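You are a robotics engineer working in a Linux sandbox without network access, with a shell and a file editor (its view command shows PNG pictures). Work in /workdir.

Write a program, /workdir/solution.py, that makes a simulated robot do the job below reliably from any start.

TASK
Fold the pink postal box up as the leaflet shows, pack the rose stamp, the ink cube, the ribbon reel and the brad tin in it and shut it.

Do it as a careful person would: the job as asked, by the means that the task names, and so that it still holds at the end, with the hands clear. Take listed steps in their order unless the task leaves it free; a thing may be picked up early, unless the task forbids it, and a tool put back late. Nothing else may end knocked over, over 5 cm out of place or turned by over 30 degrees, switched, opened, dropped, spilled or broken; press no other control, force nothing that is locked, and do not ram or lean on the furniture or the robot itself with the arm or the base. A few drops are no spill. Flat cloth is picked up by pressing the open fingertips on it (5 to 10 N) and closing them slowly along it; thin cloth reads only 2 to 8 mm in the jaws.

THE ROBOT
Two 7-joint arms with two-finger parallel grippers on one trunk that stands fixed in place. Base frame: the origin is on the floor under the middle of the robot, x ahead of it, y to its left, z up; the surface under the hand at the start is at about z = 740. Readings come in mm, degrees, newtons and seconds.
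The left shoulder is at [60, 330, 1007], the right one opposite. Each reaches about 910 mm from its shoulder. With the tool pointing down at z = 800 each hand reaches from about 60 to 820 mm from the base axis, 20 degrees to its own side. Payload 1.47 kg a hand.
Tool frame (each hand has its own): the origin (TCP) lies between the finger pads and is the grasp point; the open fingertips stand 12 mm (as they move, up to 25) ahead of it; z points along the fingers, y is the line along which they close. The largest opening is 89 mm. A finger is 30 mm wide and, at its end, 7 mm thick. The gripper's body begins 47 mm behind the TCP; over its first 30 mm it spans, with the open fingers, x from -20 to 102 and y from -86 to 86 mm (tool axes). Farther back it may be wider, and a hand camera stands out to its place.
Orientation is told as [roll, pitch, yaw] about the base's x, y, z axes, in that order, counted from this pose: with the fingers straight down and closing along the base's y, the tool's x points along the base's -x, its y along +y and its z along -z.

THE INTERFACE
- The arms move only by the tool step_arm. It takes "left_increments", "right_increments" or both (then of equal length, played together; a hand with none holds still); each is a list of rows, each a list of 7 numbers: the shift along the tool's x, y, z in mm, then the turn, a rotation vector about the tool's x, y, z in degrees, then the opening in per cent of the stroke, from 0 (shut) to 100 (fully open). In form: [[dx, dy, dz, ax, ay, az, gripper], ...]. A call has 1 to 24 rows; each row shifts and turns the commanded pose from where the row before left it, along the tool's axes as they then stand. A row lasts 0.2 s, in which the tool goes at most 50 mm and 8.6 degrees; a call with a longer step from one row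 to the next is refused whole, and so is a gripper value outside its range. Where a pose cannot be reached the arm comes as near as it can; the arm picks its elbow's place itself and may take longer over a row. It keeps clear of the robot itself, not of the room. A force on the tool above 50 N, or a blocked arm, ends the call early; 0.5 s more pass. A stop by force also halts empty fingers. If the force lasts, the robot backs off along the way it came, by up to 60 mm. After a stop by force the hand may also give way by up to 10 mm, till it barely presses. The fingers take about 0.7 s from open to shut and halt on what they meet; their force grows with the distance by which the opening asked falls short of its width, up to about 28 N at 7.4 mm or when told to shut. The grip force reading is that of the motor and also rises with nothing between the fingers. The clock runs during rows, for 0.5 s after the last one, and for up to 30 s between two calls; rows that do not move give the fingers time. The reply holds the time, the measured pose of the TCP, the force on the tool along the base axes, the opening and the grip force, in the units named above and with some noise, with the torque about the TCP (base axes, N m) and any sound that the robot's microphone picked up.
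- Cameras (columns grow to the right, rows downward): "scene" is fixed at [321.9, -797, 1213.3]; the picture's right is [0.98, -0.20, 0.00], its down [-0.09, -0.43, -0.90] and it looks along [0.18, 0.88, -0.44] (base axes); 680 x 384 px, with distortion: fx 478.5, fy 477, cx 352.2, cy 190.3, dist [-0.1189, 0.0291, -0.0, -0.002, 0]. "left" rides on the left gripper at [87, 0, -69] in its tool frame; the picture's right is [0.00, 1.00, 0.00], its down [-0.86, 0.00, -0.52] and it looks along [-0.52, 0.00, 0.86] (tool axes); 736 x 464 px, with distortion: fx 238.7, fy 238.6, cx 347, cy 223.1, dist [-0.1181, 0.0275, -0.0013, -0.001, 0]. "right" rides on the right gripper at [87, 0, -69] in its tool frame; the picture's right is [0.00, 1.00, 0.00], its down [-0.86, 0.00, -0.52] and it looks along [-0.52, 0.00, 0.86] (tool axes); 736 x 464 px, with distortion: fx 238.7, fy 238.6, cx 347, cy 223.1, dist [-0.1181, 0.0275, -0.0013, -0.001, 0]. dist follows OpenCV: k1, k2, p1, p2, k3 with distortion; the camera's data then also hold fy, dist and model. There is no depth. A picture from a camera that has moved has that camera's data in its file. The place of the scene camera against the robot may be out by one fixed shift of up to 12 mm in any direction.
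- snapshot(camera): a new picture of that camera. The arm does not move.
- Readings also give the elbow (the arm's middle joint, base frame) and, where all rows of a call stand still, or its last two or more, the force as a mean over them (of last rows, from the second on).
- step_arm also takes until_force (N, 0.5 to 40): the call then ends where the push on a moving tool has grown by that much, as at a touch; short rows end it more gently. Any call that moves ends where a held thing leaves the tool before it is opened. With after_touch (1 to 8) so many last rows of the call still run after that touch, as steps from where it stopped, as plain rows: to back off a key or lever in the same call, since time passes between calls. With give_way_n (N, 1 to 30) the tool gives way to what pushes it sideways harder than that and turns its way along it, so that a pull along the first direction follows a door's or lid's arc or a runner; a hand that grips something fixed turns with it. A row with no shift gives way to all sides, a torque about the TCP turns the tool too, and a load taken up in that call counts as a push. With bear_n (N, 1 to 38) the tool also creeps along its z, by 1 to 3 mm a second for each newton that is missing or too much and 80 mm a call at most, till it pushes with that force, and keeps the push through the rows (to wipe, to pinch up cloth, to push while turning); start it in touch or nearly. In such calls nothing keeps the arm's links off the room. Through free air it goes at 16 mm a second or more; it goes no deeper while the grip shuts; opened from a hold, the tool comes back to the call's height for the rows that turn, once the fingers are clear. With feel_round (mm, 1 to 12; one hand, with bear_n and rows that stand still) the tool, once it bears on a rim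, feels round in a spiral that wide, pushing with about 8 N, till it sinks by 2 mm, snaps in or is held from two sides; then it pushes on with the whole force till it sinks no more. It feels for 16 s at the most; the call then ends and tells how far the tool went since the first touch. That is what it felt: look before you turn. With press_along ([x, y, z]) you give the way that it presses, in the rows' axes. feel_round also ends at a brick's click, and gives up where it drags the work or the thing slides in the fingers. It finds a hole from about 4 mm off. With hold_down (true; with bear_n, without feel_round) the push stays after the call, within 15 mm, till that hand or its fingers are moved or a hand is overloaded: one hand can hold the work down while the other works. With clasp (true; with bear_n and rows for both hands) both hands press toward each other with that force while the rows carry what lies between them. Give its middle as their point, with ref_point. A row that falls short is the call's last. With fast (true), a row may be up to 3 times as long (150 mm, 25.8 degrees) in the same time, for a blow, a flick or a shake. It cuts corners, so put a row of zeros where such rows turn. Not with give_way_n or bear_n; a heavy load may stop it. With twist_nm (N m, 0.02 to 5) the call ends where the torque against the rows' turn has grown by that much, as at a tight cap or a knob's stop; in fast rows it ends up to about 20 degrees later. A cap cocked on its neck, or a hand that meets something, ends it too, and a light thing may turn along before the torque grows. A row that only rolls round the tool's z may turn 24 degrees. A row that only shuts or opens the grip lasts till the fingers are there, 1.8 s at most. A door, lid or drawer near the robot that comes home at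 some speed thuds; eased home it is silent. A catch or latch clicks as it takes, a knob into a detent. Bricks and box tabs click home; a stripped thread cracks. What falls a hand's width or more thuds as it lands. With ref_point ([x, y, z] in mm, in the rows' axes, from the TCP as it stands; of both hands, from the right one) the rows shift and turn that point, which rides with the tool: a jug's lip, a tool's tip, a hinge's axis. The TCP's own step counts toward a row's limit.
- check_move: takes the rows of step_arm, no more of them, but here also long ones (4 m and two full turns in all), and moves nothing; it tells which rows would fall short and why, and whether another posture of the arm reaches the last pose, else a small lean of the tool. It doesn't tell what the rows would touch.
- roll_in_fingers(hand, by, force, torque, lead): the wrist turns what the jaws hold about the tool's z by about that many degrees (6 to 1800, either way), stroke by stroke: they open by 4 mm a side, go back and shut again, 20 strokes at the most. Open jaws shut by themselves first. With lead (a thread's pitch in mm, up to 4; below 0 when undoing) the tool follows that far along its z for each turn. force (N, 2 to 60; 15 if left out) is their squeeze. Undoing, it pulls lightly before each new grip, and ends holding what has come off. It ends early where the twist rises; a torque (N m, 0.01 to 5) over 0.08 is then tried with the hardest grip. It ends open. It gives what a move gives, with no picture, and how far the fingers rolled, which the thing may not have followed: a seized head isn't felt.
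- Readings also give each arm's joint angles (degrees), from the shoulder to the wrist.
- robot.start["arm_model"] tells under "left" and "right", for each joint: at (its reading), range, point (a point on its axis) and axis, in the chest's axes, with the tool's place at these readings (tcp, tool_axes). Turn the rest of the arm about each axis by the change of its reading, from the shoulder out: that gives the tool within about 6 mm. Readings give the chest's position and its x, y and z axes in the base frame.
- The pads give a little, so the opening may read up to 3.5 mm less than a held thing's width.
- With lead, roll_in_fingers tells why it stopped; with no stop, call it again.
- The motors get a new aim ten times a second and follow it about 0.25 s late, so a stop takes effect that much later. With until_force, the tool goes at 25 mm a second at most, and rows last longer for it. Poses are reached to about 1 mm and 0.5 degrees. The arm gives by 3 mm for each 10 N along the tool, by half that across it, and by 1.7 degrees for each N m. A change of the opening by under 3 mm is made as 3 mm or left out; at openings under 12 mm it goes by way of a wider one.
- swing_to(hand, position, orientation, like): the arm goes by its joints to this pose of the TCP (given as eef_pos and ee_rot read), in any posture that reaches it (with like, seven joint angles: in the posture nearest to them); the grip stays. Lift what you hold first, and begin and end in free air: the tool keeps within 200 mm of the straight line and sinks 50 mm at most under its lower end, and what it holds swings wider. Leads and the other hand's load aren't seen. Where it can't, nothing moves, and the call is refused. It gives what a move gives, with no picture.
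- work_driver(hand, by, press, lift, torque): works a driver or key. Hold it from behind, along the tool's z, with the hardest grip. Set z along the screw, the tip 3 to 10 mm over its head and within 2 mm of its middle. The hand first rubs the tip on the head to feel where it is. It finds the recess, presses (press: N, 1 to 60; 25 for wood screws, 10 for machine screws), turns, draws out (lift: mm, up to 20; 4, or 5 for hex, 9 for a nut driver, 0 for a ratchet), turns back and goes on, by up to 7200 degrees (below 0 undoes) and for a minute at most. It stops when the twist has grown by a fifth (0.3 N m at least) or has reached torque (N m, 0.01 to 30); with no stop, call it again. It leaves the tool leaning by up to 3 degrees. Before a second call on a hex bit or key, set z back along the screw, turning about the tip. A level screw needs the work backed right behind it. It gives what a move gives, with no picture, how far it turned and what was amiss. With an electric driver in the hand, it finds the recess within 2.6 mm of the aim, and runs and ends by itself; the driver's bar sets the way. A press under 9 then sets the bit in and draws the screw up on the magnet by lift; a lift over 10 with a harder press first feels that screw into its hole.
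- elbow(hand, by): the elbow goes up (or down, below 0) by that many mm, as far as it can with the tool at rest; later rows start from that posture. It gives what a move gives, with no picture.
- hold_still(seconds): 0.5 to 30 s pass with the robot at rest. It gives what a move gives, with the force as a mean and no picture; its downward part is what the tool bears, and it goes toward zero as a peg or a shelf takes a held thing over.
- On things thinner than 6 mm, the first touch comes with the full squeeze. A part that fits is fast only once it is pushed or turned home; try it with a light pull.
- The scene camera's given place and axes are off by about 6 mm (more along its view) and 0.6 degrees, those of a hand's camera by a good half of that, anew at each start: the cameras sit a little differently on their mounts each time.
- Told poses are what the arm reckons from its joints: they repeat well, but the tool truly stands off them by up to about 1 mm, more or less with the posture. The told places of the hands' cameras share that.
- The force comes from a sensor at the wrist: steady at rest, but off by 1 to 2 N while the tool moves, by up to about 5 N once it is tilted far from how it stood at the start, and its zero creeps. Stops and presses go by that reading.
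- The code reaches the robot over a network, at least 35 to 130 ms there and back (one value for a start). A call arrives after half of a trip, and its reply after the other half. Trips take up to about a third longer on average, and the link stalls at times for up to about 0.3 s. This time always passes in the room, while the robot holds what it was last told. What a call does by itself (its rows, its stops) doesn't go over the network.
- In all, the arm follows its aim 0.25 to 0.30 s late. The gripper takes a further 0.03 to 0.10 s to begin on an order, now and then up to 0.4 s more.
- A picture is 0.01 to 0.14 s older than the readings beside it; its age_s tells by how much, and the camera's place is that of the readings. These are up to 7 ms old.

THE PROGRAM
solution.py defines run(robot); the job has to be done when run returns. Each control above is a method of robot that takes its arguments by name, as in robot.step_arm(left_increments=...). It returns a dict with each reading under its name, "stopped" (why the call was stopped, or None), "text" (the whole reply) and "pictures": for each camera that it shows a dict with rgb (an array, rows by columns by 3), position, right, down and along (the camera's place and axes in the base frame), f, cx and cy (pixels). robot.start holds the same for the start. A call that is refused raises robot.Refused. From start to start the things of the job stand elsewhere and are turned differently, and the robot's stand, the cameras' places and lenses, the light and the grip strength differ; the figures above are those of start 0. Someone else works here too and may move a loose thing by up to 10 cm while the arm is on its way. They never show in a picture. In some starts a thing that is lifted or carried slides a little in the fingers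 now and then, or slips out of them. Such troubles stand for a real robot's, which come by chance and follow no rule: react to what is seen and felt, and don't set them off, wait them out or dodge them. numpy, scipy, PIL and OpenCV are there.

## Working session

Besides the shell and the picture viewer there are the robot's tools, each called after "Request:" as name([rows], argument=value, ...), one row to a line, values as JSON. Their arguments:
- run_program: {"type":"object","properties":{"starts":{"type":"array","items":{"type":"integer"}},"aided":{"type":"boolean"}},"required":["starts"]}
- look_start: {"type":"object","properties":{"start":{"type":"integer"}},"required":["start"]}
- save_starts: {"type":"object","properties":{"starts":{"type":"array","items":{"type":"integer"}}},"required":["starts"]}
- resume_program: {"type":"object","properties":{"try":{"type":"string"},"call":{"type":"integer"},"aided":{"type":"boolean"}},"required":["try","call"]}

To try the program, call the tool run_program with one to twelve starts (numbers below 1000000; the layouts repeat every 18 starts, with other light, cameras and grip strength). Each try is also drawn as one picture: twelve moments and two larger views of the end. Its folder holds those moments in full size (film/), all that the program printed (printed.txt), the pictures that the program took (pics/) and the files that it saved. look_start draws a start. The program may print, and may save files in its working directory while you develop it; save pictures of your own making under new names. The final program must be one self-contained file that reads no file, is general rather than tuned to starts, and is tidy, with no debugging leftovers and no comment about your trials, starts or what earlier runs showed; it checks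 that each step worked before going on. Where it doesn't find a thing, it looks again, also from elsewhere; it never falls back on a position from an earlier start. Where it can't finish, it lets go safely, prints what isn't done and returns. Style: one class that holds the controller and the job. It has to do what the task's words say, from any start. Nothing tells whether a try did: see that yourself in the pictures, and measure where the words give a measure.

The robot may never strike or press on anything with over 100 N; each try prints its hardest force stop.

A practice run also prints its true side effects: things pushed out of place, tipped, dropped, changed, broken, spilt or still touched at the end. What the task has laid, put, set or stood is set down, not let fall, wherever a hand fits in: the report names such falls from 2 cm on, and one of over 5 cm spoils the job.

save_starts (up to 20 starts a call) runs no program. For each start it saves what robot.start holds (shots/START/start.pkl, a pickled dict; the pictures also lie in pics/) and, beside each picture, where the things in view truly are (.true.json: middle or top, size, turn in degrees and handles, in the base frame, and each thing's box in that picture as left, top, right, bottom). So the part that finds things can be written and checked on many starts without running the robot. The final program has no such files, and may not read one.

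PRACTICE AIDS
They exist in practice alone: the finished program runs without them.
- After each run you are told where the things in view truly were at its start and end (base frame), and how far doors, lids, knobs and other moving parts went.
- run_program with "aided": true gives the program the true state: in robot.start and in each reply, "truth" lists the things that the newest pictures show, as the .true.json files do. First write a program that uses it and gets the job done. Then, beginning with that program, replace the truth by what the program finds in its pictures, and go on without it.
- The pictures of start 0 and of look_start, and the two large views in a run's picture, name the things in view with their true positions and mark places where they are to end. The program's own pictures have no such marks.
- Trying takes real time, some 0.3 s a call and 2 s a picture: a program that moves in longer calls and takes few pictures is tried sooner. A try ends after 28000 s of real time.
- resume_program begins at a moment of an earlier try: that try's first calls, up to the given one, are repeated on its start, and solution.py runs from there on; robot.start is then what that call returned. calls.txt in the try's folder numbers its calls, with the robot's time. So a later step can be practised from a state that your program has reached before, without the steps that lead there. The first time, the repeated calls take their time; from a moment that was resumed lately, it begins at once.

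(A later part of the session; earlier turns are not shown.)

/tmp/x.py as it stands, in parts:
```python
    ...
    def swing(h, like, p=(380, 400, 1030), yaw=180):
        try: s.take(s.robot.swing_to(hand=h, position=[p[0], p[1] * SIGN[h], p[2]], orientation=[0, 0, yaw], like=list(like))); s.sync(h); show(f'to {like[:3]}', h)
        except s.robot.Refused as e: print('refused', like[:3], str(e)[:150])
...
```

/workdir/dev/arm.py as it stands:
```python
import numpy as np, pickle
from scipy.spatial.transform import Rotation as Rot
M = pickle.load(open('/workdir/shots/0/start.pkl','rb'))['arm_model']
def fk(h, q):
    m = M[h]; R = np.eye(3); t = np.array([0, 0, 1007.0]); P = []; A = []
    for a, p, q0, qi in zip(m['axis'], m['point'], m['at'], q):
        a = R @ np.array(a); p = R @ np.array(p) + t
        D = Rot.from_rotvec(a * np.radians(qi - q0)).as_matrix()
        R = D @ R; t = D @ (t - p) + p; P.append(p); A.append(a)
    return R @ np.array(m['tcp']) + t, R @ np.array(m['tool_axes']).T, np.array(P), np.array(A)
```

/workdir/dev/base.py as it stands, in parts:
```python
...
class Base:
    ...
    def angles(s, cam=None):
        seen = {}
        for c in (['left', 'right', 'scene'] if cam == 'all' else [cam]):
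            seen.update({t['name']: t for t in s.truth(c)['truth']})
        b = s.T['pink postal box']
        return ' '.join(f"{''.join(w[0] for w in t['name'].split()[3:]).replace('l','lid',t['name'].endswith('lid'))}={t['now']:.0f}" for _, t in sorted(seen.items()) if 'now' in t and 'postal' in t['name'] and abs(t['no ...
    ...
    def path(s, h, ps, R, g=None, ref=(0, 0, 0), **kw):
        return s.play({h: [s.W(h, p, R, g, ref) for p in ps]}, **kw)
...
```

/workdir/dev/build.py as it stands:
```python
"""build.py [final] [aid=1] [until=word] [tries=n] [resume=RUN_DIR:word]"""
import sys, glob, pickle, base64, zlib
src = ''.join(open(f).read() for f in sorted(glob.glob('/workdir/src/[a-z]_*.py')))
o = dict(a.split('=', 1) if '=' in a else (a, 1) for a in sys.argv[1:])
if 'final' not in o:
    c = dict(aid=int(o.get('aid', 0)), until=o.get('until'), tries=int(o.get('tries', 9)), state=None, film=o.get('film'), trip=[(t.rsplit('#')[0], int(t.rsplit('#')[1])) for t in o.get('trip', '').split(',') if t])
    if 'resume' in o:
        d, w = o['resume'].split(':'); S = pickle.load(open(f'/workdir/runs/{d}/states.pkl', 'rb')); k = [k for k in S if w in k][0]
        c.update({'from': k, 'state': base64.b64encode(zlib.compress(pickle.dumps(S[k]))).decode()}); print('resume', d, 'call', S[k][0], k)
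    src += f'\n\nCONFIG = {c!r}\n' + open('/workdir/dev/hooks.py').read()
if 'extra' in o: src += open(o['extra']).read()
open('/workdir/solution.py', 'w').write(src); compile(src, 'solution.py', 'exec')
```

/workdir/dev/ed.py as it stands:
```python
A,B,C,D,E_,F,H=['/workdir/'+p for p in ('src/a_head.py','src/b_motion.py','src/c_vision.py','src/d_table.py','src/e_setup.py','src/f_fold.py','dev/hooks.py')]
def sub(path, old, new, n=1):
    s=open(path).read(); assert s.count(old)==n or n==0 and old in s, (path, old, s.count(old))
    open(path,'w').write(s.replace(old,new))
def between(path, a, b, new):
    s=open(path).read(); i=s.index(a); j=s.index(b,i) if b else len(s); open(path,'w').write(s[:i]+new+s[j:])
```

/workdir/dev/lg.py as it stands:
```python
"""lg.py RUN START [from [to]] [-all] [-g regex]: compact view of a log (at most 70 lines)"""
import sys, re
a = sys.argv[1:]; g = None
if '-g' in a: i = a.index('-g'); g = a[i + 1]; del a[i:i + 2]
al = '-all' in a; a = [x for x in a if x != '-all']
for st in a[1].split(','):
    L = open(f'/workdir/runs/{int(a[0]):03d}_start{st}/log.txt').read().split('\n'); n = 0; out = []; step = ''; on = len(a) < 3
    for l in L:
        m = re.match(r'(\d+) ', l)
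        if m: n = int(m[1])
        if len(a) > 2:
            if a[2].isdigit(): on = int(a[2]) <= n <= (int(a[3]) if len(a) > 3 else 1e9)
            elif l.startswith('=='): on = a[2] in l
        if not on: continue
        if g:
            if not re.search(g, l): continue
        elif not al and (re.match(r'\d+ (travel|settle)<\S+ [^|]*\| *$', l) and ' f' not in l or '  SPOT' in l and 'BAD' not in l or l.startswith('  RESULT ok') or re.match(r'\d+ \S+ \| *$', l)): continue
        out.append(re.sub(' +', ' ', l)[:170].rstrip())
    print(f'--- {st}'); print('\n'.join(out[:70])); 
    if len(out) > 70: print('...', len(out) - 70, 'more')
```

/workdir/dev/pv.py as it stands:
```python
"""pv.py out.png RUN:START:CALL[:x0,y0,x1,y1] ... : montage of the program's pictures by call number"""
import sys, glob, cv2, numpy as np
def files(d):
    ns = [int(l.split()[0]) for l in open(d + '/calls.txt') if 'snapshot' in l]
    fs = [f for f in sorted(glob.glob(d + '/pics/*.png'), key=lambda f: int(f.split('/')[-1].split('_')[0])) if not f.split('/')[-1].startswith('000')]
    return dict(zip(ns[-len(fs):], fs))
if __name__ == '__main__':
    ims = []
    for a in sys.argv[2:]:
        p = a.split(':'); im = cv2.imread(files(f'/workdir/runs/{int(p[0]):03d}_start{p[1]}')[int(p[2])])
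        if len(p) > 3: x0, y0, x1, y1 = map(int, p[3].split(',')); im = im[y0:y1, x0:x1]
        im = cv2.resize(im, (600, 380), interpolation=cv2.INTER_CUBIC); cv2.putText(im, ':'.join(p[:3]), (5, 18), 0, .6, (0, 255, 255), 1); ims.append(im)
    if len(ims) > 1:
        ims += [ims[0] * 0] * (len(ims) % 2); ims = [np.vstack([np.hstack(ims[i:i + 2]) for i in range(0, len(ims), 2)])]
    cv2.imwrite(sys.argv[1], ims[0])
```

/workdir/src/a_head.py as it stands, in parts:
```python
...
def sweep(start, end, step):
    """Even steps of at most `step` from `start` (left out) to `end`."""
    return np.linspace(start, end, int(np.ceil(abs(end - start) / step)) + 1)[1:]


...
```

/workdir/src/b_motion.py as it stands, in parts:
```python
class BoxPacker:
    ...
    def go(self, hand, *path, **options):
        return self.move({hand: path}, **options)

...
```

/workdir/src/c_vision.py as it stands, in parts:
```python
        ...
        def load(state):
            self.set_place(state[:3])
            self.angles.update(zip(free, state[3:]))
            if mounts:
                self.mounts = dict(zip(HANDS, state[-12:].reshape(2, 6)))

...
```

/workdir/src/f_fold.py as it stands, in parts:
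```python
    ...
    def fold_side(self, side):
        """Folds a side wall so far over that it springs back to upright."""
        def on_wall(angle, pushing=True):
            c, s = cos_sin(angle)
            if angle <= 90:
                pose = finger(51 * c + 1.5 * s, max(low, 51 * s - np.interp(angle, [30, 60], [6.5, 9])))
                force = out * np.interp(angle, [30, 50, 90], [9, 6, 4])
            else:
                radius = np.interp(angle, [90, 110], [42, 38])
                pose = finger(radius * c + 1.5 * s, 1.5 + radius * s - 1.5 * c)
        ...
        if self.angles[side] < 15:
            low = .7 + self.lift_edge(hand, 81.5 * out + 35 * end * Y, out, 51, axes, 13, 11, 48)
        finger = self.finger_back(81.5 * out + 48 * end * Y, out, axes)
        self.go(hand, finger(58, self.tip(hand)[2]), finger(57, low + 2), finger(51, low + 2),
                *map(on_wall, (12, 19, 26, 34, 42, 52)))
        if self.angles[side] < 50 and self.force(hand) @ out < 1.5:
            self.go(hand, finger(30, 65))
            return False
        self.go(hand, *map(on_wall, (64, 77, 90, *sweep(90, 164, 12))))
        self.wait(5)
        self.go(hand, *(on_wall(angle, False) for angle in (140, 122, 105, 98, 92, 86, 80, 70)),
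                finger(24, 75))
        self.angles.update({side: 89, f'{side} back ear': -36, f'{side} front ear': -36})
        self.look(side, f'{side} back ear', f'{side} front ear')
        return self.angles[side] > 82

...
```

View /workdir/runs/075_start39/film.png

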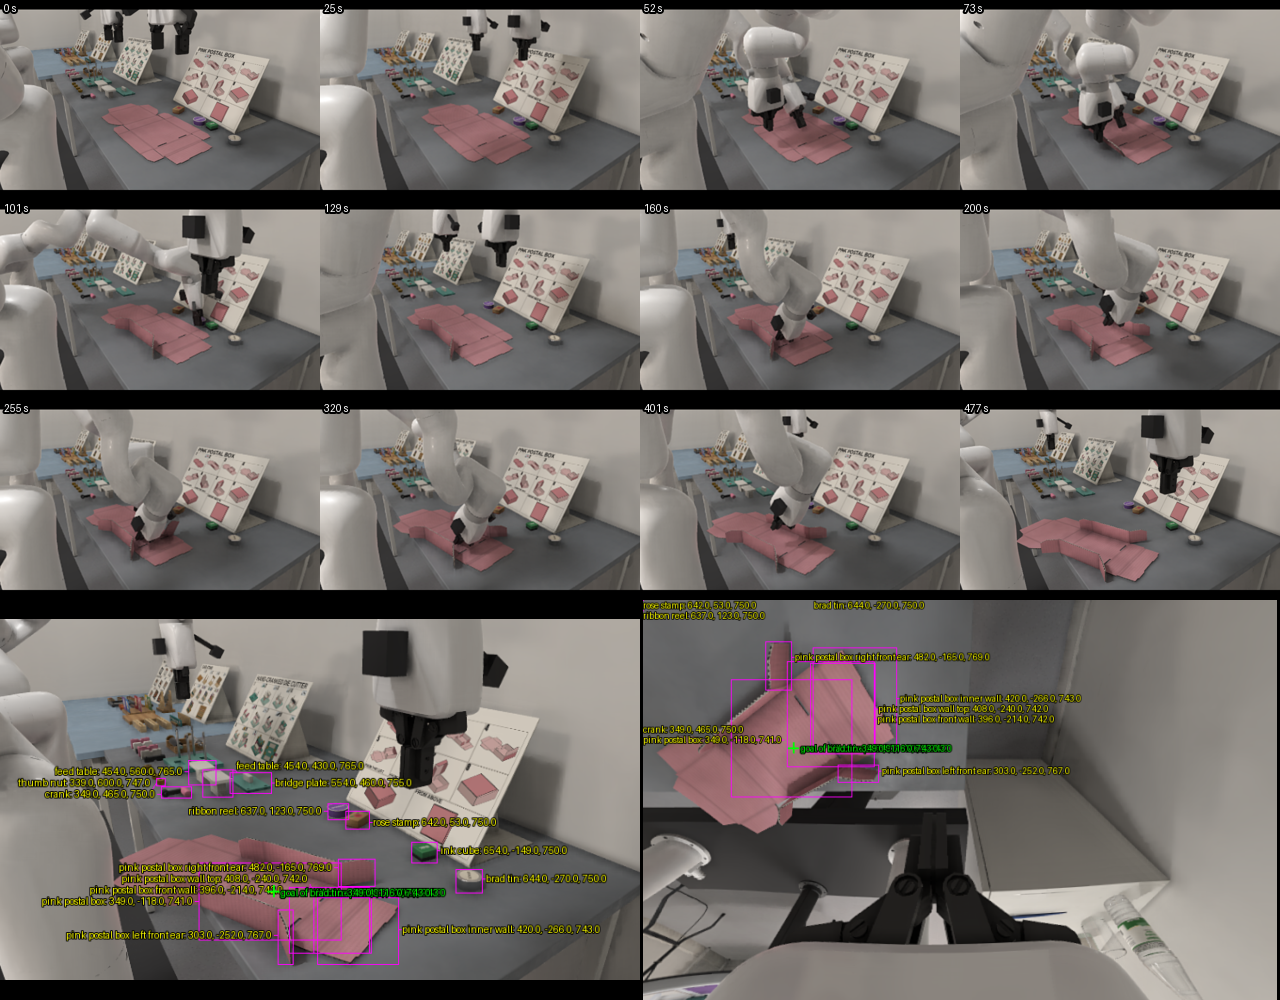

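```bash
cd /workdir; python3 dev/lg.py 75 39 250 275 -all | cut -c1-170; tail -8 runs/075_start39/joints.txt; tail -3 runs/075_start36/joints.txt; ls runs/075_start39
```

```text
--- 39
252 travel<hold_floor:1006 F-29.9,25.6,73.6 K304.1,-144.7,268.5 |
253 travel<hold_floor:1006 |
 LOOK 255 cover 0.94 cpu 0.2 err [ 0.1 -2.4 -0.2] Fbe-1(-5)
256 hold_floor:1008 F-30.1,25.0,13.7 |
257 hold_floor:1010 F-29.8,25.2,5.2 | STOP touch
258 hold_floor:1012 F-29.9,25.2,3.7 f3,-3,16 |
259 hold_floor:1012 F-29.9,25.4,3.6 f5,-3,24 |
260 travel<fold_ear:1140 K112.8,-108.5,75.0 |
261 travel<fold_ear:1140 |
262 fold_ear:1141 K113.7,-106.6,55.3 |
263 lower<fold_ear:1142 K113.8,-106.9,26.8 |
264 fold_ear:1143 F-37.5,38.0,5.8 K64.8,-102.4,23.0 | F98 Fbe14 @351,-116,25,1 STOP in row 9 (right hand): the force on the tool passed its limit at 50 N (t
 SNAG stopped in row 9 (right hand): the force on the tool passed its limit at 50 N (the readings are from after the stop); the commanded pose is now the measured one
 BACKOFF
265 back_off:1395 | Fbe11
266 withdraw<back_off:1398 K63.2,-116.4,112.2 | F96 Fbe5 @350,-118,25,1
267 withdraw<let_go:1039 F-37.7,93.8,86.7 |
268 park:399 F-95.5,287.0,264.9 |
269 park:399 K201.0,-456.6,264.1 |

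262 463 fold_ear:1141 [76, 10, -39, 137, 25, 28, 38] [40, 9, -23, 150, 62, 45, -60]
263 464 lower<fold_ear:1142 [76, 16, -37, 136, 35, 26, 30] [40, 9, -23, 150, 62, 45, -60]
264 467 fold_ear:1143 [84, 14, -38, 140, 28, 23, 44] [39, 8, -24, 150, 59, 46, -58]
265 468 back_off:1395 [83, 13, -38, 140, 28, 23, 44] [39, 8, -24, 150, 59, 45, -58]
266 469 withdraw<back_off:1398 [87, -7, -45, 141, -3, 36, 67] [39, 8, -24, 150, 59, 45, -58]
267 472 withdraw<let_go:1039 [87, -7, -45, 141, -3, 36, 67] [32, -7, -30, 148, 36, 56, -44]
268 474 park:399 [87, -7, -45, 141, -3, 36, 67] [10, -32, -18, 134, -9, 76, -3]
269 477 park:399 [57, -53, -47, 132, -36, 90, 24] [10, -32, -18, 134, -9, 76, -3]
254 436 withdraw<let_go:1039 [20, -10, -7, 154, 48, 48, -38] [51, -10, -19, 146, 4, 36, 44]
255 438 park:399 [-4, -30, -7, 134, -3, 75, -9] [51, -10, -19, 145, 4, 36, 44]
256 441 park:399 [-4, -30, -7, 134, -3, 75, -9] [33, -38, -35, 133, -21, 80, 9]
calls.txt
film
film.png
joints.txt
log.txt
looks.pkl
pics
printed.txt
solution.py
states.pkl
```

```bash
cd /workdir; grep -rl "kit box" shots runs/*/pics/*.json 2>/dev/null | head; cat dev/el.py; python3 - <<'EOF'
import json,glob
names={}
for f in glob.glob('/workdir/shots/*/pics/*.true.json')+glob.glob('/workdir/runs/075_start39/pics/*.true.json'):
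    d=json.load(open(f))
    for t in (d if isinstance(d,list) else d.get('things',[])):
        if 'postal' not in t['name']: names.setdefault(t['name'],set()).add(tuple(t.get('centre') or t.get('top') or ()))
for n,v in names.items(): print(n, len(v), list(v)[:2])
EOF
ls runs/075_start39/pics | head; ls runs/075_start39/film
```

```text
"""el.py RUN[,RUN] [limit]: calls at which an elbow was low or a joint near its limit"""
import sys, glob, re; sys.path.insert(0, '/workdir/dev')
from arm import *
lim = float(sys.argv[2]) if len(sys.argv) > 2 else 900
for r in sys.argv[1].split(','):
  for d in sorted(glob.glob(f'/workdir/runs/{int(r):03d}_start*')):
    low = {}
    for l in open(d + '/joints.txt'):
        m = re.match(r'(\d+) (\d+) (\S*) (\[.*?\]) (\[.*?\])', l)
        for h, q in (('left', eval(m[4])), ('right', eval(m[5]))):
            P = fk(h, q)[2]; k = (h[0], m[3].split('<')[-1].split(':')[0])
            if P[3][2] < lim and P[3][2] < low.get(k, (1e9,))[0]: low[k] = (round(P[3][2]), int(m[1]), round(P[4][2]))
    print(d[-11:], ' '.join(f'{k[0]}:{k[1]}={v}' for k, v in low.items()))
rose stamp 18 [(642.0, 53.0, 750.0), (629.0, 90.0, 750.0)]
ink cube 18 [(644.0, 19.0, 750.0), (636.0, 68.0, 750.0)]
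ribbon reel 18 [(712.0, -56.0, 750.0), (647.0, -196.0, 750.0)]
brad tin 18 [(622.0, -149.0, 750.0), (593.0, -383.0, 750.0)]
feed table 2 [(504.0, 430.0, 765.0), (454.0, 330.0, 765.0)]
crank 1 [(349.0, 365.0, 750.0)]
000_left.json
000_left.png
000_right.json
000_right.png
000_scene.json
000_scene.png
008_left.json
008_left.png
009_right.json
009_right.png
00_0s.png
01_25s.png
02_52s.png
03_73s.png
04_101s.png
05_129s.png
06_160s.png
07_200s.png
08_255s.png
09_320s.png
10_401s.png
11_477s.png
```

```bash
cd /workdir; python3 - <<'EOF'
import sys; sys.path.insert(0,'dev')
from arm import *
np.set_printoptions(precision=0, suppress=True)
for h,q in (('left',[57,-53,-47,132,-36,90,24]),('left',[87,-7,-45,141,-3,36,67]),('left',[31,-37,-34,133,-20,80,8]),('right',[10,-32,-18,134,-9,76,-3]),('right',[31,-37,-34,133,-20,80,8])):
    print(h,q,*fk(h,q)[2])
EOF
ls runs/075_start39/pics | grep png | tail -30 | tr '\n' ' '; python3 - <<'EOF'
from PIL import Image
import glob
d='/workdir/runs/075_start39/pics/'
f=sorted(glob.glob(d+'*_left.png')); print(len(f))
ims=[Image.open(d+'000_scene.png')]+[Image.open(x) for x in (f[2],f[3],f[4])]
W=Image.new('RGB',(1472,928))
for i,m in enumerate(ims): W.paste(m,((i%2)*736,(i//2)*464))
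W.save('/workdir/pics/v.png')
EOF
```

```text
left [57, -53, -47, 132, -36, 90, 24] [  60.  330. 1007.] [  60.  330. 1007.] [ -67.  526. 1183.] [ -24.  529. 1212.] [ 308.  431. 1276.] [ 308.  431. 1276.] [ 377.  400. 1179.]
left [87, -7, -45, 141, -3, 36, 67] [  60.  330. 1007.] [  60.  330. 1007.] [  58.  366. 1298.] [  97.  331. 1302.] [ 303.  121. 1110.] [ 303.  121. 1110.] [ 364.   56. 1025.]
left [31, -37, -34, 133, -20, 80, 8] [  60.  330. 1007.] [  60.  330. 1007.] [ -91.  421. 1241.] [ -46.  428. 1267.] [ 305.  415. 1277.] [ 305.  415. 1277.] [ 379.  407. 1180.]
right [10, -32, -18, 134, -9, 76, -3] [  60. -330. 1007.] [  60. -330. 1007.] [ -93. -357. 1255.] [ -48. -366. 1282.] [ 301. -398. 1279.] [ 301. -398. 1279.] [ 379. -402. 1183.]
right [31, -37, -34, 133, -20, 80, 8] [  60. -330. 1007.] [  60. -330. 1007.] [ -91. -421. 1241.] [ -46. -428. 1267.] [ 305. -415. 1277.] [ 305. -415. 1277.] [ 379. -407. 1180.]
167_left.png 168_right.png 176_left.png 177_right.png 183_left.png 184_right.png 199_left.png 200_right.png 203_left.png 204_right.png 208_left.png 209_right.png 227_left.png 228_right.png 231_left.png 232_right.png 236_left.png 237_right.png 255_left.png 256_right.png 259_left.png 260_right.png 264_left.png 265_right.png 284_left.png 285_right.png 288_left.png 289_right.png 293_left.png 294_right.png 31
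```

View /workdir/pics/v.png

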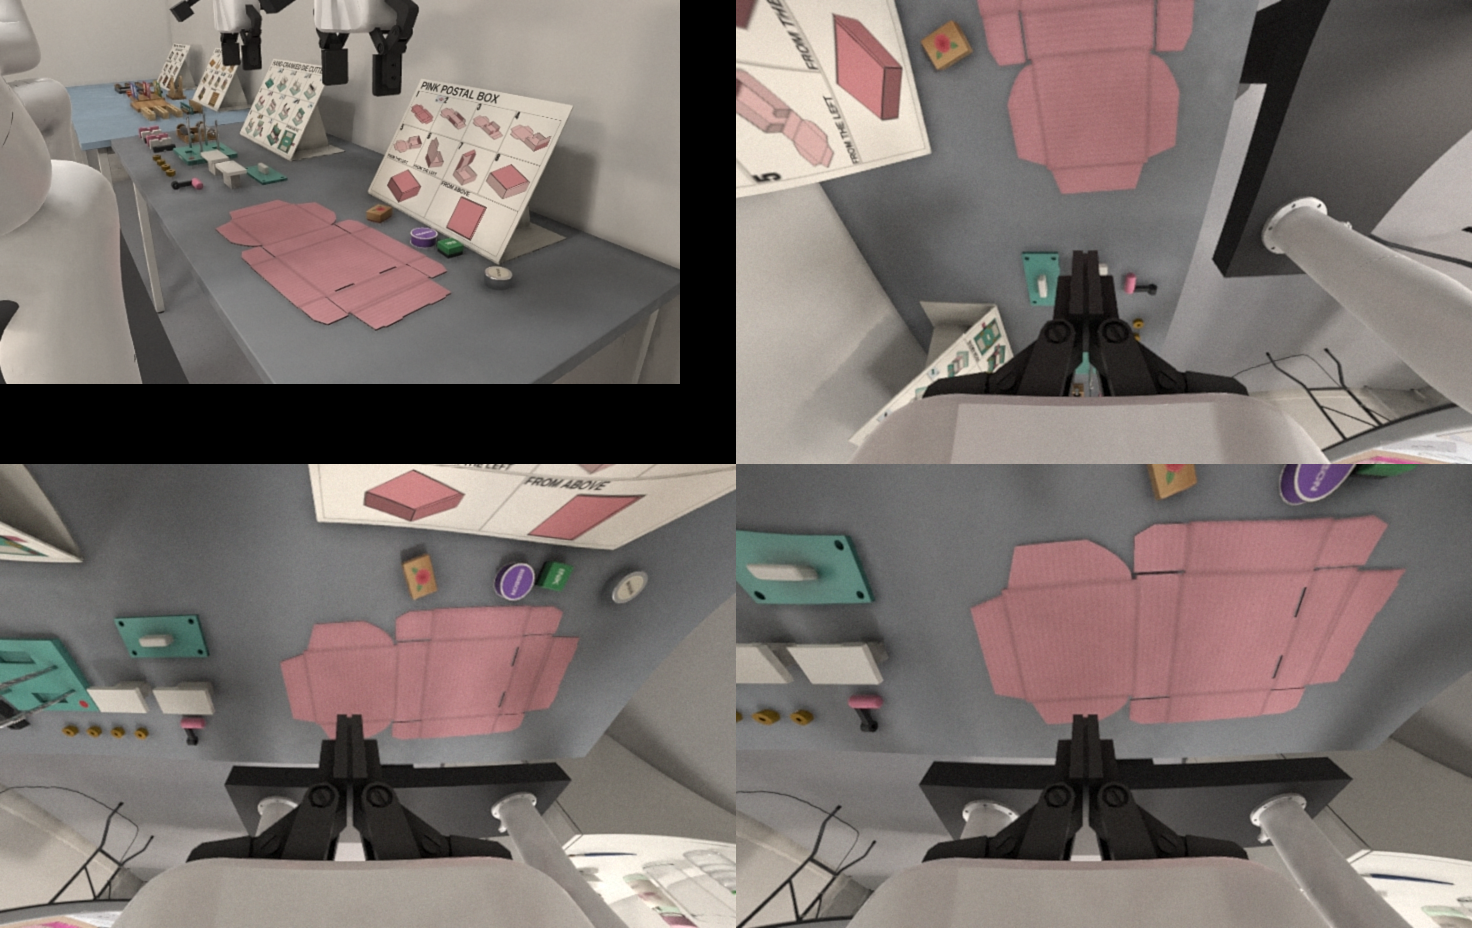

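```bash
cd /workdir/dev && python3 - <<'EOF'
from ed import *
sub(F, """        self.go(hand, *map(on_wall, (64, 77, 90, *sweep(90, 164, 12))))
""", """        most = 164 if self.angles[side] < 70 else 156
        self.go(hand, *map(on_wall, (64, 77, 90, *sweep(90, most, 12))))
""")
sub(F, '''        """Folds a side wall so far over that it springs back to upright."""''',
 '''        """Folds a side wall so far over that it springs back to upright. One that nearly
        stands is folded less far, since the ears of a wall that leans in can't swing."""''')
EOF
cd /workdir; python3 dev/build.py "trip=wait<fold_side#2,wait<raise_back#1,wait<fold_wing#1,wait<fold_flap#1,press:#2,grip<carry#2,travel<set_down#5"
```

```text
(no output)
```

Request:
run_program(starts=[36,39,47], aided=true)

```text
start 36: the program ran to its end; ended at 1044 s after 625 calls; force stops 0; side effects: none; picture: runs/076_start36/film.png
truly, at the start (base frame, mm): pink postal box middle [439.0, -4.0, 741.0], turned -164.0 degrees; rose stamp middle [595.0, 272.0, 750.0], turned 115.0 degrees; pink postal box inside top [440.0, -6.0, 743.0], turned -164.0 degrees; ink cube middle [636.0, 68.0, 750.0], turned -111.0 degrees; ribbon reel middle [673.0, -29.0, 750.0], turned 141.0 degrees; brad tin middle [655.0, -295.0, 750.0], turned -135.0 degrees; pink postal box inner wall middle [393.0, 154.0, 741.0], turned to -0.0 degrees (shut 90.0, open 0.0); pink postal box wall top middle [401.0, 126.0, 741.0], turned to -0.0 degrees (shut 90.0, open 0.0); pink postal box front wall middle [409.0, 99.0, 741.0], turned to -0.0 degrees (shut 90.0, open 0.0); pink postal box left front ear middle [511.0, 129.0, 741.0], turned to -0.0 degrees (shut 90.0, open 0.0); pink postal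 box back wall middle [469.0, -107.0, 741.0], turned to -0.0 degrees (shut 90.0, open 0.0); pink postal box right back ear middle [366.0, -137.0, 741.0], turned to 0.0 degrees (shut 90.0, open 0.0); pink postal box lid middle [498.0, -205.0, 741.0], turned to 0.0 degrees (shut 90.0, open 0.0); pink postal box right lid wing middle [406.0, -235.0, 741.0], turned to 0.0 degrees (shut 90.0, open 0.0); pink postal box right front ear middle [306.0, 69.0, 741.0], turned to -0.0 degrees (shut 90.0, open 0.0); pink postal box left back ear middle [572.0, -77.0, 741.0], turned to 0.0 degrees (shut 90.0, open 0.0)
truly, at the end (base frame, mm): pink postal box wall top middle [415.0, 87.0, 793.0], turned to 84.2 degrees (shut 90.0, open 0.0); pink postal box front wall middle [415.0, 90.0, 767.0], turned to 89.5 degrees (shut 90.0, open 0.0); pink postal box back wall middle [420.0, -74.0, 767.0], turned to 87.5 degrees (shut 90.0, open 0.0); pink postal box lid flap middle [415.0, 79.0, 770.0], turned to 86.9 degrees (shut 90.0, open 0.0); pink postal box inner wall middle [415.0, 83.0, 768.0], turned to 94.9 degrees (shut 90.0, open 0.0); pink postal box lid middle [418.0, 2.0, 792.0], turned to 92.8 degrees (shut 90.0, open 0.0); pink postal box left lid wing middle [495.0, 7.0, 772.0], turned to 89.5 degrees (shut 90.0, open 0.0); pink postal box left side middle [498.0, 11.0, 767.0], turned to 91.3 degrees (shut 90.0, open 0.0); pink postal box right lid wing middle [340.0, 2.0, 772.0], turned to 89.2 degrees (shut 90.0, open 0.0); pink postal box right side middle [337.0, 6.0, 767.0], turned to 91.2 degrees (shut 90.0, open 0.0); feed table middle [454.0, 430.0, 765.0], turned -90.0 degrees; crank middle [349.0, 465.0, 750.0], turned 0.0 degrees; bridge plate middle [554.0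, 460.0, 755.0], turned -90.0 degrees; postal box leaflet middle [830.0, -13.0, 873.0], turned -89.0 degrees; feed table middle [454.0, 560.0, 765.0], turned -90.0 degrees
truly, parts that move: pink postal box inner wall turns from 90 (shut) to 0 (open) degrees: -0 at the start, -0 to 138.8 on the way, 94.9 at the end; pink postal box wall top turns from 90 (shut) to 0 (open) degrees: -0 at the start, -0 to 94.4 on the way, 84.2 at the end; pink postal box front wall turns from 90 (shut) to 0 (open) degrees: -0 at the start, -0.1 to 90.6 on the way, 89.5 at the end; pink postal box left front ear turns from 90 (shut) to 0 (open) degrees: -0 at the start, -74.5 to 156.3 on the way, 89.6 at the end; pink postal box back wall turns from 90 (shut) to 0 (open) degrees: -0 at the start, -1.3 to 90.5 on the way, 87.5 at the end; pink postal box right back ear turns from 90 (shut) to 0 (open) degrees: 0 at the start, -71.1 to 157.4 on the way, 89.5 at the end; pink postal box lid turns from 90 (shut) to 0 (open) degrees: 0 at the start, -2.9 to 92.8 on the way, 92.8 at the end; pink postal box right lid wing turns from 90 (shut) to 0 (open) degrees: 0 at the start, 0 to 153.1 on the way, 89.2 at the end
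fold the far side wall [73-136] ['!test trip', 'ok']
fold the back wall [229-288] ['!test trip', 'ok']
fold the far wing [288-351] ['!test trip', 'no', 'ok']
fold the flap [369-421] ['!test trip', 'ok']
pack the ink cube [443-523] ['!test trip', '!test trip', 'ok']
shut the lid [570-625] ['!test trip', 'ok']
The box is folded, packed and shut.
end 625 calls 1044 s fw90 wt84 iw95 bw88 lid93 fl87 N91 Nw89 Nbe90 Nfe90 F91 Fw90 Fbe90 Ffe90

start 39: the program ran to its end; ended at 1181 s after 664 calls; force stops 0; side effects: none; picture: runs/076_start39/film.png
truly, at the start (base frame, mm): pink postal box middle [470.0, -68.0, 741.0], turned 4.0 degrees; rose stamp middle [642.0, 53.0, 750.0], turned -157.0 degrees; pink postal box inside top [470.0, -66.0, 743.0], turned 4.0 degrees; ink cube middle [654.0, -149.0, 750.0], turned 173.0 degrees; ribbon reel middle [643.0, -89.0, 750.0], turned 174.0 degrees; brad tin middle [644.0, -270.0, 750.0], turned -132.0 degrees; pink postal box left lid wing middle [358.0, 137.0, 741.0], turned to 0.0 degrees (shut 90.0, open 0.0); pink postal box left back ear middle [356.0, 30.0, 741.0], turned to 0.0 degrees (shut 90.0, open 0.0); pink postal box lid middle [455.0, 141.0, 741.0], turned to 0.0 degrees (shut 90.0, open 0.0); pink postal box back wall middle [462.0, 39.0, 741.0], turned to -0.0 degrees (shut 90.0, open 0.0); pink postal box left front ear middle [372.0, -183.0, 741.0], turned to -0.0 degrees (shut 90.0, open 0.0); pink postal box inner wall middle [483.0, -232.0, 741.0], turned to 0.0 degrees (shut 90.0, open 0.0); pink postal box wall top middle [481.0, -204.0, 741.0], turned to -0.0 degrees (shut 90.0, open 0.0); pink postal box lid flap middle [447.0, 238.0, 741.0], turned to 0.0 degrees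 (shut 90.0, open 0.0); pink postal box front wall middle [479.0, -175.0, 741.0], turned to -0.0 degrees (shut 90.0, open 0.0); pink postal box left side middle [364.0, -76.0, 741.0], turned to -0.0 degrees (shut 90.0, open 0.0)
truly, at the end (base frame, mm): pink postal box middle [399.0, -51.0, 741.0], turned 4.0 degrees; rose stamp middle [364.0, -15.0, 753.0], turned -86.0 degrees; ribbon reel middle [370.0, -82.0, 753.0], turned -176.0 degrees; feed table middle [454.0, 430.0, 765.0], turned -90.0 degrees; crank middle [349.0, 465.0, 750.0], turned 0.0 degrees; feed table middle [454.0, 560.0, 765.0], turned -90.0 degrees; bridge plate middle [554.0, 460.0, 755.0], turned -90.0 degrees; thumb nut middle [339.0, 600.0, 747.0], turned -90.0 degrees; pink postal box lid flap middle [404.0, -119.0, 806.0], turned to 92.3 degrees (shut 90.0, open 0.0); pink postal box wall top middle [405.0, -129.0, 793.0], turned to 86.8 degrees (shut 90.0, open 0.0); pink postal box front wall middle [405.0, -132.0, 767.0], turned to 89.4 degrees (shut 90.0, open 0.0); pink postal box inner wall middle [405.0, -125.0, 768.0], turned to 92.4 degrees (shut 90.0, open 0.0); thumb nut middle [339.0, 660.0, 747.0], turned -90.0 degrees; pink postal box lid middle [398.0, -41.0, 810.0], turned to 80.7 degrees (shut 90.0, open 0.0); pink postal box left lid wing middle [322.0, -54.0, 791.0], turned to 89.5 degrees (shut 90.0, open 0.0); thumb nut middle [339.0, 720.0, 747.0], turned -90.0 degrees
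truly, parts that move: pink postal box left lid wing turns from 90 (shut) to 0 (open) degrees: 0 at the start, 0 to 152.9 on the way, 89.5 at the end; pink postal box left back ear turns from 90 (shut) to 0 (open) degrees: 0 at the start, -71.1 to 158.2 on the way, 89.5 at the end; pink postal box lid turns from 90 (shut) to 0 (open) degrees: 0 at the start, -3.1 to 81.3 on the way, 80.7 at the end; pink postal box back wall turns from 90 (shut) to 0 (open) degrees: -0 at the start, -1 to 90.5 on the way, 86.4 at the end; pink postal box left front ear turns from 90 (shut) to 0 (open) degrees: -0 at the start, -71.1 to 155 on the way, 89.6 at the end; pink postal box inner wall turns from 90 (shut) to 0 (open) degrees: 0 at the start, 0 to 139.7 on the way, 92.4 at the end; pink postal box wall top turns from 90 (shut) to 0 (open) degrees: -0 at the start, -0 to 95.1 on the way, 86.8 at the end; pink postal box lid flap turns from 90 (shut) to 0 (open) degrees: 0 at the start, -49.9 to 116.8 on the way, 92.3 at the end
fold the far side wall [86-152] ['!test trip', 'ok']
fold the back wall [246-305] ['!test trip', 'ok']
fold the far wing [305-366] ['!test trip', 'no', 'ok']
fold the flap [382-434] ['!test trip', 'ok']
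pack the rose stamp [434-519] ['!test trip', '!test trip', 'ok']
shut the lid [585-657] ['!test trip']
Stopped: could not shut the lid: the box is not seen well enough. Not done: shut the lid.
end 664 calls 1181 s fw89 wt87 iw92 bw86 lid81 fl92 N91 Nw90 Nbe90 Nfe90 F91 Fw90 Fbe90 Ffe90

start 47: the program ran to its end; ended at 1228 s after 702 calls; force stops 0; side effects: none; picture: runs/076_start47/film.png
truly, at the start (base frame, mm): pink postal box middle [495.0, 111.0, 741.0], turned 161.0 degrees; rose stamp middle [694.0, 225.0, 750.0], turned 69.0 degrees; pink postal box inside top [495.0, 110.0, 743.0], turned 161.0 degrees; ink cube middle [672.0, 132.0, 750.0], turned -109.0 degrees; ribbon reel middle [656.0, -81.0, 750.0], turned -6.0 degrees; brad tin middle [582.0, -296.0, 750.0], turned -64.0 degrees; pink postal box right front ear middle [430.0, 248.0, 741.0], turned to -0.0 degrees (shut 90.0, open 0.0); pink postal box right side middle [394.0, 147.0, 741.0], turned to -0.0 degrees (shut 90.0, open 0.0); pink postal box lid flap middle [394.0, -178.0, 741.0], turned to 0.0 degrees (shut 90.0, open 0.0); pink postal box lid middle [426.0, -86.0, 741.0], turned to 0.0 degrees (shut 90.0, open 0.0); pink postal box right lid wing middle [334.0, -58.0, 741.0], turned to 0.0 degrees (shut 90.0, open 0.0); pink postal box front wall middle [531.0, 213.0, 741.0], turned to -0.0 degrees (shut 90.0, open 0.0); pink postal box wall top middle [540.0, 240.0, 741.0], turned to -0.0 degrees (shut 90.0, open 0.0); pink postal box inner wall middle [549.0, 267.0, 741.0], turned to -0.0 degrees (shut 90.0, open 0.0); pink postal box left lid wing middle [517.0, -121.0, 741.0], turned to 0.0 degrees (shut 90.0, open 0.0); pink postal box right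 back ear middle [359.0, 46.0, 741.0], turned to 0.0 degrees (shut 90.0, open 0.0)
truly, at the end (base frame, mm): pink postal box middle [420.0, 5.0, 741.0], turned 178.0 degrees; brad tin middle [453.0, 34.0, 753.0], turned -66.0 degrees; feed table middle [504.0, 430.0, 765.0], turned -90.0 degrees; crank middle [399.0, 465.0, 750.0], turned 0.0 degrees; feed table middle [504.0, 560.0, 765.0], turned -90.0 degrees; thumb nut middle [389.0, 600.0, 747.0], turned -90.0 degrees; bridge plate middle [604.0, 460.0, 755.0], turned -90.0 degrees; thumb nut middle [389.0, 660.0, 747.0], turned -90.0 degrees; pink postal box wall top middle [422.0, 84.0, 793.0], turned to 85.0 degrees (shut 90.0, open 0.0); pink postal box lid flap middle [422.0, 74.0, 799.0], turned to 92.2 degrees (shut 90.0, open 0.0); pink postal box front wall middle [422.0, 87.0, 767.0], turned to 89.5 degrees (shut 90.0, open 0.0); pink postal box back wall middle [417.0, -78.0, 767.0], turned to 86.6 degrees (shut 90.0, open 0.0); thumb nut middle [389.0, 720.0, 747.0], turned -90.0 degrees
truly, parts that move: pink postal box right front ear turns from 90 (shut) to 0 (open) degrees: -0 at the start, -70.1 to 158.3 on the way, 89.6 at the end; pink postal box right side turns from 90 (shut) to 0 (open) degrees: -0 at the start, -0 to 158.3 on the way, 91.2 at the end; pink postal box lid flap turns from 90 (shut) to 0 (open) degrees: 0 at the start, -48.6 to 115.4 on the way, 92.2 at the end; pink postal box lid turns from 90 (shut) to 0 (open) degrees: 0 at the start, -4.7 to 82.9 on the way, 82.9 at the end; pink postal box right lid wing turns from 90 (shut) to 0 (open) degrees: 0 at the start, 0 to 153.3 on the way, 89.3 at the end; pink postal box front wall turns from 90 (shut) to 0 (open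) degrees: -0 at the start, -0.2 to 90.6 on the way, 89.5 at the end; pink postal box wall top turns from 90 (shut) to 0 (open) degrees: -0 at the start, -0 to 94.6 on the way, 85 at the end; pink postal box inner wall turns from 90 (shut) to 0 (open) degrees: -0 at the start, -0 to 138.7 on the way, 94.1 at the end
draw the blank within reach [54-179] ['!test trip', '!test trip', 'ok']
fold the far side wall [179-246] ['!test trip', 'ok']
fold the back wall [349-408] ['!test trip', 'ok']
fold the far wing [408-470] ['!test trip', 'no', 'ok']
fold the flap [486-535] ['!test trip', 'ok']
shut the lid [620-695] ['!test trip']
Stopped: could not shut the lid: the box is not seen well enough. Not done: shut the lid.
end 702 calls 1228 s fw90 wt85 iw94 bw87 lid83 fl92 N91 Nw89 Nbe90 Nfe90 F91 Fw90 Fbe90 Ffe90
```

```bash
cd /workdir; python3 dev/lg.py 76 39,36 "shut" | cut -c1-190
```

```text
--- 39
== shut the lid call 585
 LOOK 589 cover 0.85 cpu 0.5 err [ 1.6 -1.8 -0.3] bw24
590 shut:1360 F0.6,87.9,34.6 K-0.9,-266.6,37.9 f2,0,0 |
591 shut:1362 K-0.9,-62.3,104.2 f1,-2,2 | bw90 lid20 @400,-48,4,0
592 shut:1365 F0.6,88.5,34.8 f0,2,0 K-0.8,-74.9,72.2 f1,-2,-0 g82 | lid26
593 press:1353 K-1.1,-54.0,59.8 f0,-2,1 g76 | lid62
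594 shut:1367 F0.4,141.9,115.5 K-0.9,-53.7,59.7 f1,-0,2 g75 | lid60 @400,-54,5,0
 LOOK 596 cover 0.95 cpu 0.5 err [ 0.9 -1.9 -0.4] lid60(-0)
597 shut:1371 F0.8,89.5,126.8 K-1.2,-55.2,61.4 g75 | lid58 @400,-63,4,0
598 shut:1372 F0.6,65.2,105.3 f1,4,1 K-1.2,-55.6,61.7 f0,-2,1 g76 | bw84 lid66 fl97 @400,-61,4,0
599 press:1353 F0.1,75.2,58.6 f0,3,0 K-0.3,-53.0,53.4 f-0,-4,2 g73 | bw87 lid81 fl94 Nbe90 Fbe90 @399,-53,4,0 STOP in row 7 (left hand): the held thing left the tool; the
 SNAG test trip
 BACKOFF
601 grip<back_off:1399 F-0.1,73.5,59.3 K-0.8,-53.0,58.3 g89 | fl92
602 withdraw<back_off:1400 K-1.1,-88.1,140.4 g89 |
603 back_off:1397 F-0.2,72.3,59.2 | @399,-51,4,0
604 withdraw<back_off:1400 F0.2,104.3,141.9 |
605 park:399 F-47.8,339.3,265.4 |
606 park:399 K15.0,-455.4,263.3 |
 LOOK failed
 BACKOFF
615 back_off:1397 F182.5,112.9,269.3 K204.8,-186.2,270.4 |
616 withdraw<back_off:1400 K204.5,-187.5,359.4 |
618 withdraw<back_off:1400 F182.9,112.4,358.9 |
619 park:399 F-44.1,346.1,265.1 |
620 park:399 K14.5,-451.6,266.3 |
 LOOK failed
 BACKOFF
630 withdraw<back_off:1400 K205.3,-188.0,359.3 |
632 withdraw<back_off:1400 F183.8,112.4,359.7 |
633 park:399 F-43.4,346.6,265.1 |
 UNWIND right [31.1, -37.1, -33.2]
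635 park:399 K12.3,-451.3,266.4 |
 LOOK failed
 BACKOFF
645 withdraw<back_off:1400 K204.0,-187.8,358.7 |
647 withdraw<back_off:1400 F182.5,110.6,358.7 |
648 park:399 F-44.1,345.7,264.3 |
649 park:399 K11.9,-451.8,265.9 |
 LOOK failed
 BACKOFF
659 withdraw<back_off:1400 K204.9,-187.8,358.8 |
661 withdraw<back_off:1400 F182.7,112.6,359.9 |
662 park:399 F-45.1,345.4,264.7 |
663 unwind:391 F-44.8,346.2,266.0 |
 UNWIND right [31.3, -36.9, -33.4]
664 park:399 K14.6,-452.1,264.1 |

--- 36
== shut the lid call 570
 LOOK 574 cover 0.92 cpu 0.3 err [-0.3 0. -1.1] bw22 Nw95(+5)
575 shut:1360 F-0.8,88.0,35.0 K-0.8,-266.1,38.6 |
576 shut:1362 F-0.5,88.4,35.1 K-0.3,-62.7,104.6 f1,-2,2 | bw90 lid20 @419,4,2,0
577 shut:1365 K-0.9,-74.2,72.2 f-0,-3,0 g82 | lid26
578 press:1353 K0.1,-53.3,59.9 f-0,-2,1 g74 | lid63
579 shut:1367 F0.1,140.4,117.1 K0.1,-53.2,59.8 g74 | lid61 @419,10,2,0
 LOOK 581 cover 0.97 cpu 0.5 err [-0.4 0.3 -0.1] lid62(+1) Nw95(+5)
582 shut:1371 F-0.7,90.9,125.8 K-0.4,-54.6,61.4 g74 | lid58 @418,17,2,0
583 shut:1372 F-0.5,65.1,104.1 f-0,4,2 | bw84 lid67 fl96 @418,14,2,0
584 press:1353 F-0.5,76.0,58.2 f-1,4,1 K-0.1,-52.4,52.2 f-0,-3,0 g70 | bw87 lid83 fl100 @418,10,2,0
 SNAG test trip
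 BACKOFF
585 back_off:1397 F-0.5,74.7,59.6 f0,3,2 K-1.0,-53.7,52.5 f-0,-2,1 g72 | fl93 @418,8,2,0
586 grip<back_off:1399 F-0.8,73.4,59.6 K-0.6,-55.0,57.6 g89 | @418,6,2,0
587 withdraw<back_off:1400 K-1.1,-90.2,139.6 g89 |
589 withdraw<back_off:1400 F-1.0,107.6,143.3 |
590 park:399 F-25.7,391.5,265.1 |
591 park:399 K-53.2,-409.2,265.9 |
 UNWIND right [31.7, -37.0, -33.6]
 LOOK 600 cover 0.62 cpu 7.4 err [-1.5 1.7 -0.2] bw85(-1) lid84(+2) Fw89(-0) fl69(-23) Nw95
 LOOK 604 cover 0.96 cpu 0.5 err [-0.3 -0.6 -0.3] bw88 fl69(-23) Nw95(+5)
605 shut:1360 F-0.4,88.6,34.6 K0.2,-247.0,87.0 |
606 shut:1362 K-0.3,-62.2,104.0 |
607 shut:1365 K-0.2,-73.0,72.5 g82 |
608 press:1353 K-0.9,-54.0,60.0 g75 |
609 shut:1367 F-0.6,141.8,115.9 |
 LOOK 611 cover 0.95 cpu 0.5 err [-0.9 0.1 -0.2] lid83(+1) fl68(-24) Nw95(+5)
612 shut:1371 F-0.2,103.9,83.6 |
613 shut:1372 F-0.3,73.0,69.0 f-0,3,2 K0.1,-54.8,59.4 f0,-2,-0 g75 |
614 press:1353 F0.1,74.4,58.5 f-0,4,2 K0.2,-52.5,52.5 f0,-3,-1 g73 | lid86 fl91
615 shut:1377 F-0.9,103.1,104.1 K-0.0,-51.0,52.4 g72 |
616 shut:1378 K-0.2,-50.3,46.0 g70 | lid93 fl87 @417,9,2,0
618 shut:1380 K-0.2,-98.3,115.4 g69 |
619 park:399 K-50.2,-406.5,265.1 |
 UNWIND right [31.5, -37.0, -33.5]
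 UNWIND right [31.5, -37.1, -33.5]
 LOOK 625 cover 0.95 cpu 0.7 err [-0.3 -0.1 -0.5] bw88(+0) lid93(-0)
```

```bash
cd /workdir; cat dev/tt.py; ls dev; grep -h "LOOK" runs/06[78]_start*/log.txt | awk '{print $4}' | sort -n | uniq -c | head -20
```

```text
"""tt.py RUN[,RUN] [show=START:CALL,...] : replays recorded looks with the present tracker"""
import sys, os; sys.path.insert(0, '/workdir/dev')
os.environ['OMP_NUM_THREADS'] = os.environ['OPENBLAS_NUM_THREADS'] = '1'
from off import *
from pv import files
from multiprocessing import Pool
def short(n): return {'front': 'fw', 'rim': 'wt', 'inner': 'iw', 'back': 'bw', 'lid': 'lid', 'flap': 'fl', 'near': 'N', 'far': 'F'}.get(n) or n[0].upper() + ''.join(w[0] for w in n.split()[1:])
TRAY = [n for n in PANELS if n in ('front', 'rim', 'inner', 'near', 'far') or 'ear' in n.split()]
def setup(d, L):
    b = blank(L['mirror']); b.mounts = dict(L['mounts']); b.whites = dict(L['whites']); b.angles = dict(L['angles']); b.loose = list(L['creased']); b.set_place(L['place'])
    if 'back' in b.loose + list(L['unsure']): b.loose = [n for n in b.loose if n not in TRAY]; b.angles.update(dict.fromkeys(TRAY, 90))
    F = files(d); views = [pic(b, F[n][:-4]) for n, h in L['pics']]
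    for v, p in zip(views, L.get('poses', [])): v['poses'] = p
    return b, views, [n for n in L['unsure'] if n not in TRAY or 'back' not in b.loose + list(L['unsure'])]
def one(a):
    d, L = a; b, views, unsure = setup(d, L); err = ''
    try: b.track(views, unsure)
    except RuntimeError as e: err = 'FAIL'
    if L['true_place'] is None: return None
    e = b.place - L['true_place']; e[2] = wrap(e[2])
    return d[-12:].split('_')[0][-2:] + ':' + d.split('start')[1], L['pics'][-1][0], L['where'].split(':')[0], e, {n: (b.angles[n], b.angles[n] - L['true_angles'][n], n in unsure) for n in b.loose if n in L['true_angles']}, b.cover(views), err
if __name__ == '__main__':
    jobs = [(d, L) for r in sys.argv[1].split(',') for d in sorted(glob.glob(f'/workdir/runs/{int(r):03d}_start*')) if os.path.exists(d + '/looks.pkl') for L in pickle.load(open(d + '/looks.pkl', 'rb'))]
    o = dict(a.split('=') for a in sys.argv[2:])
    if 'show' in o:
        ims = []
        for s in o['show'].split(','):
            st, n = s.split(':'); d, L = [(d, L) for d, L in jobs if d.endswith('start' + st) and L['pics'][-1][0] == int(n)][0]
            b, views, unsure = setup(d, L)
            try: b.track(views, unsure)
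            except RuntimeError: pass
            if 'true' in o: b.set_place(L['true_place']); b.angles.update(L['true_angles'])
            print(s, b.place - L['true_place'], {short(k): (round(b.angles[k]), round(v)) for k, v in L['true_angles'].items() if abs(b.angles[k] - v) > 3})
            ims.append(np.hstack([overlay(b, v) for v in views[:2]]))
        cv2.imwrite('/tmp/a.png', np.vstack(ims))
    else:
        if 'only' in o: jobs = [j for j in jobs if re.search(o['only'], j[1]['where'])]
        R = [r for r in Pool(2).map(one, jobs) if r]; E = np.array([r[3] for r in R]); print(len(R), 'mean', E.mean(0), 'sd', E.std(0), 'max', abs(E).max(0), 'min cover', round(min(r[5] for r in R), 2))
        A = {}
        for r in R:
            for n, (a, e, u) in r[4].items(): A.setdefault((short(n) if 'ear' not in n.split() else 'ear' + ('-' if a < 40 else '+')) + '*' * u, []).append(e)
        print(' '.join(f'{k} {np.mean(v):.1f}±{np.std(v):.1f}' for k, v in sorted(A.items())))
        lim = float(o.get('lim', 2.5)); k = 0
        for r in R:
            bad = [f'{short(n)}{a:.0f}({e:+.0f})' for n, (a, e, u) in r[4].items() if abs(e) > (12 if 'ear' in n.split() else 5)]
            if (bad or abs(r[3]).max() > lim or r[6]) and (k := k + 1) < 30: print(r[0], r[1], r[2], r[3].round(1), round(r[5], 2), *bad, r[6])
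arm.py
base.py
build.py
cam.py
e.py
e_ab.py
e_shut.py
ed.py
el.py
fitk.py
hooks.py
lg.py
lift.py
mock.py
off.py
pv.py
reach.py
rec.py
st.py
t1.py
t2.py
topw.py
tt.py
      1 0.75
      3 0.76
      2 0.78
      5 0.79
      3 0.80
      4 0.81
      4 0.82
      1 0.84
      1 0.85
      2 0.87
      4 0.88
      5 0.89
     13 0.90
     30 0.91
     48 0.92
     54 0.93
     56 0.94
     46 0.95
     50 0.96
     58 0.97
```

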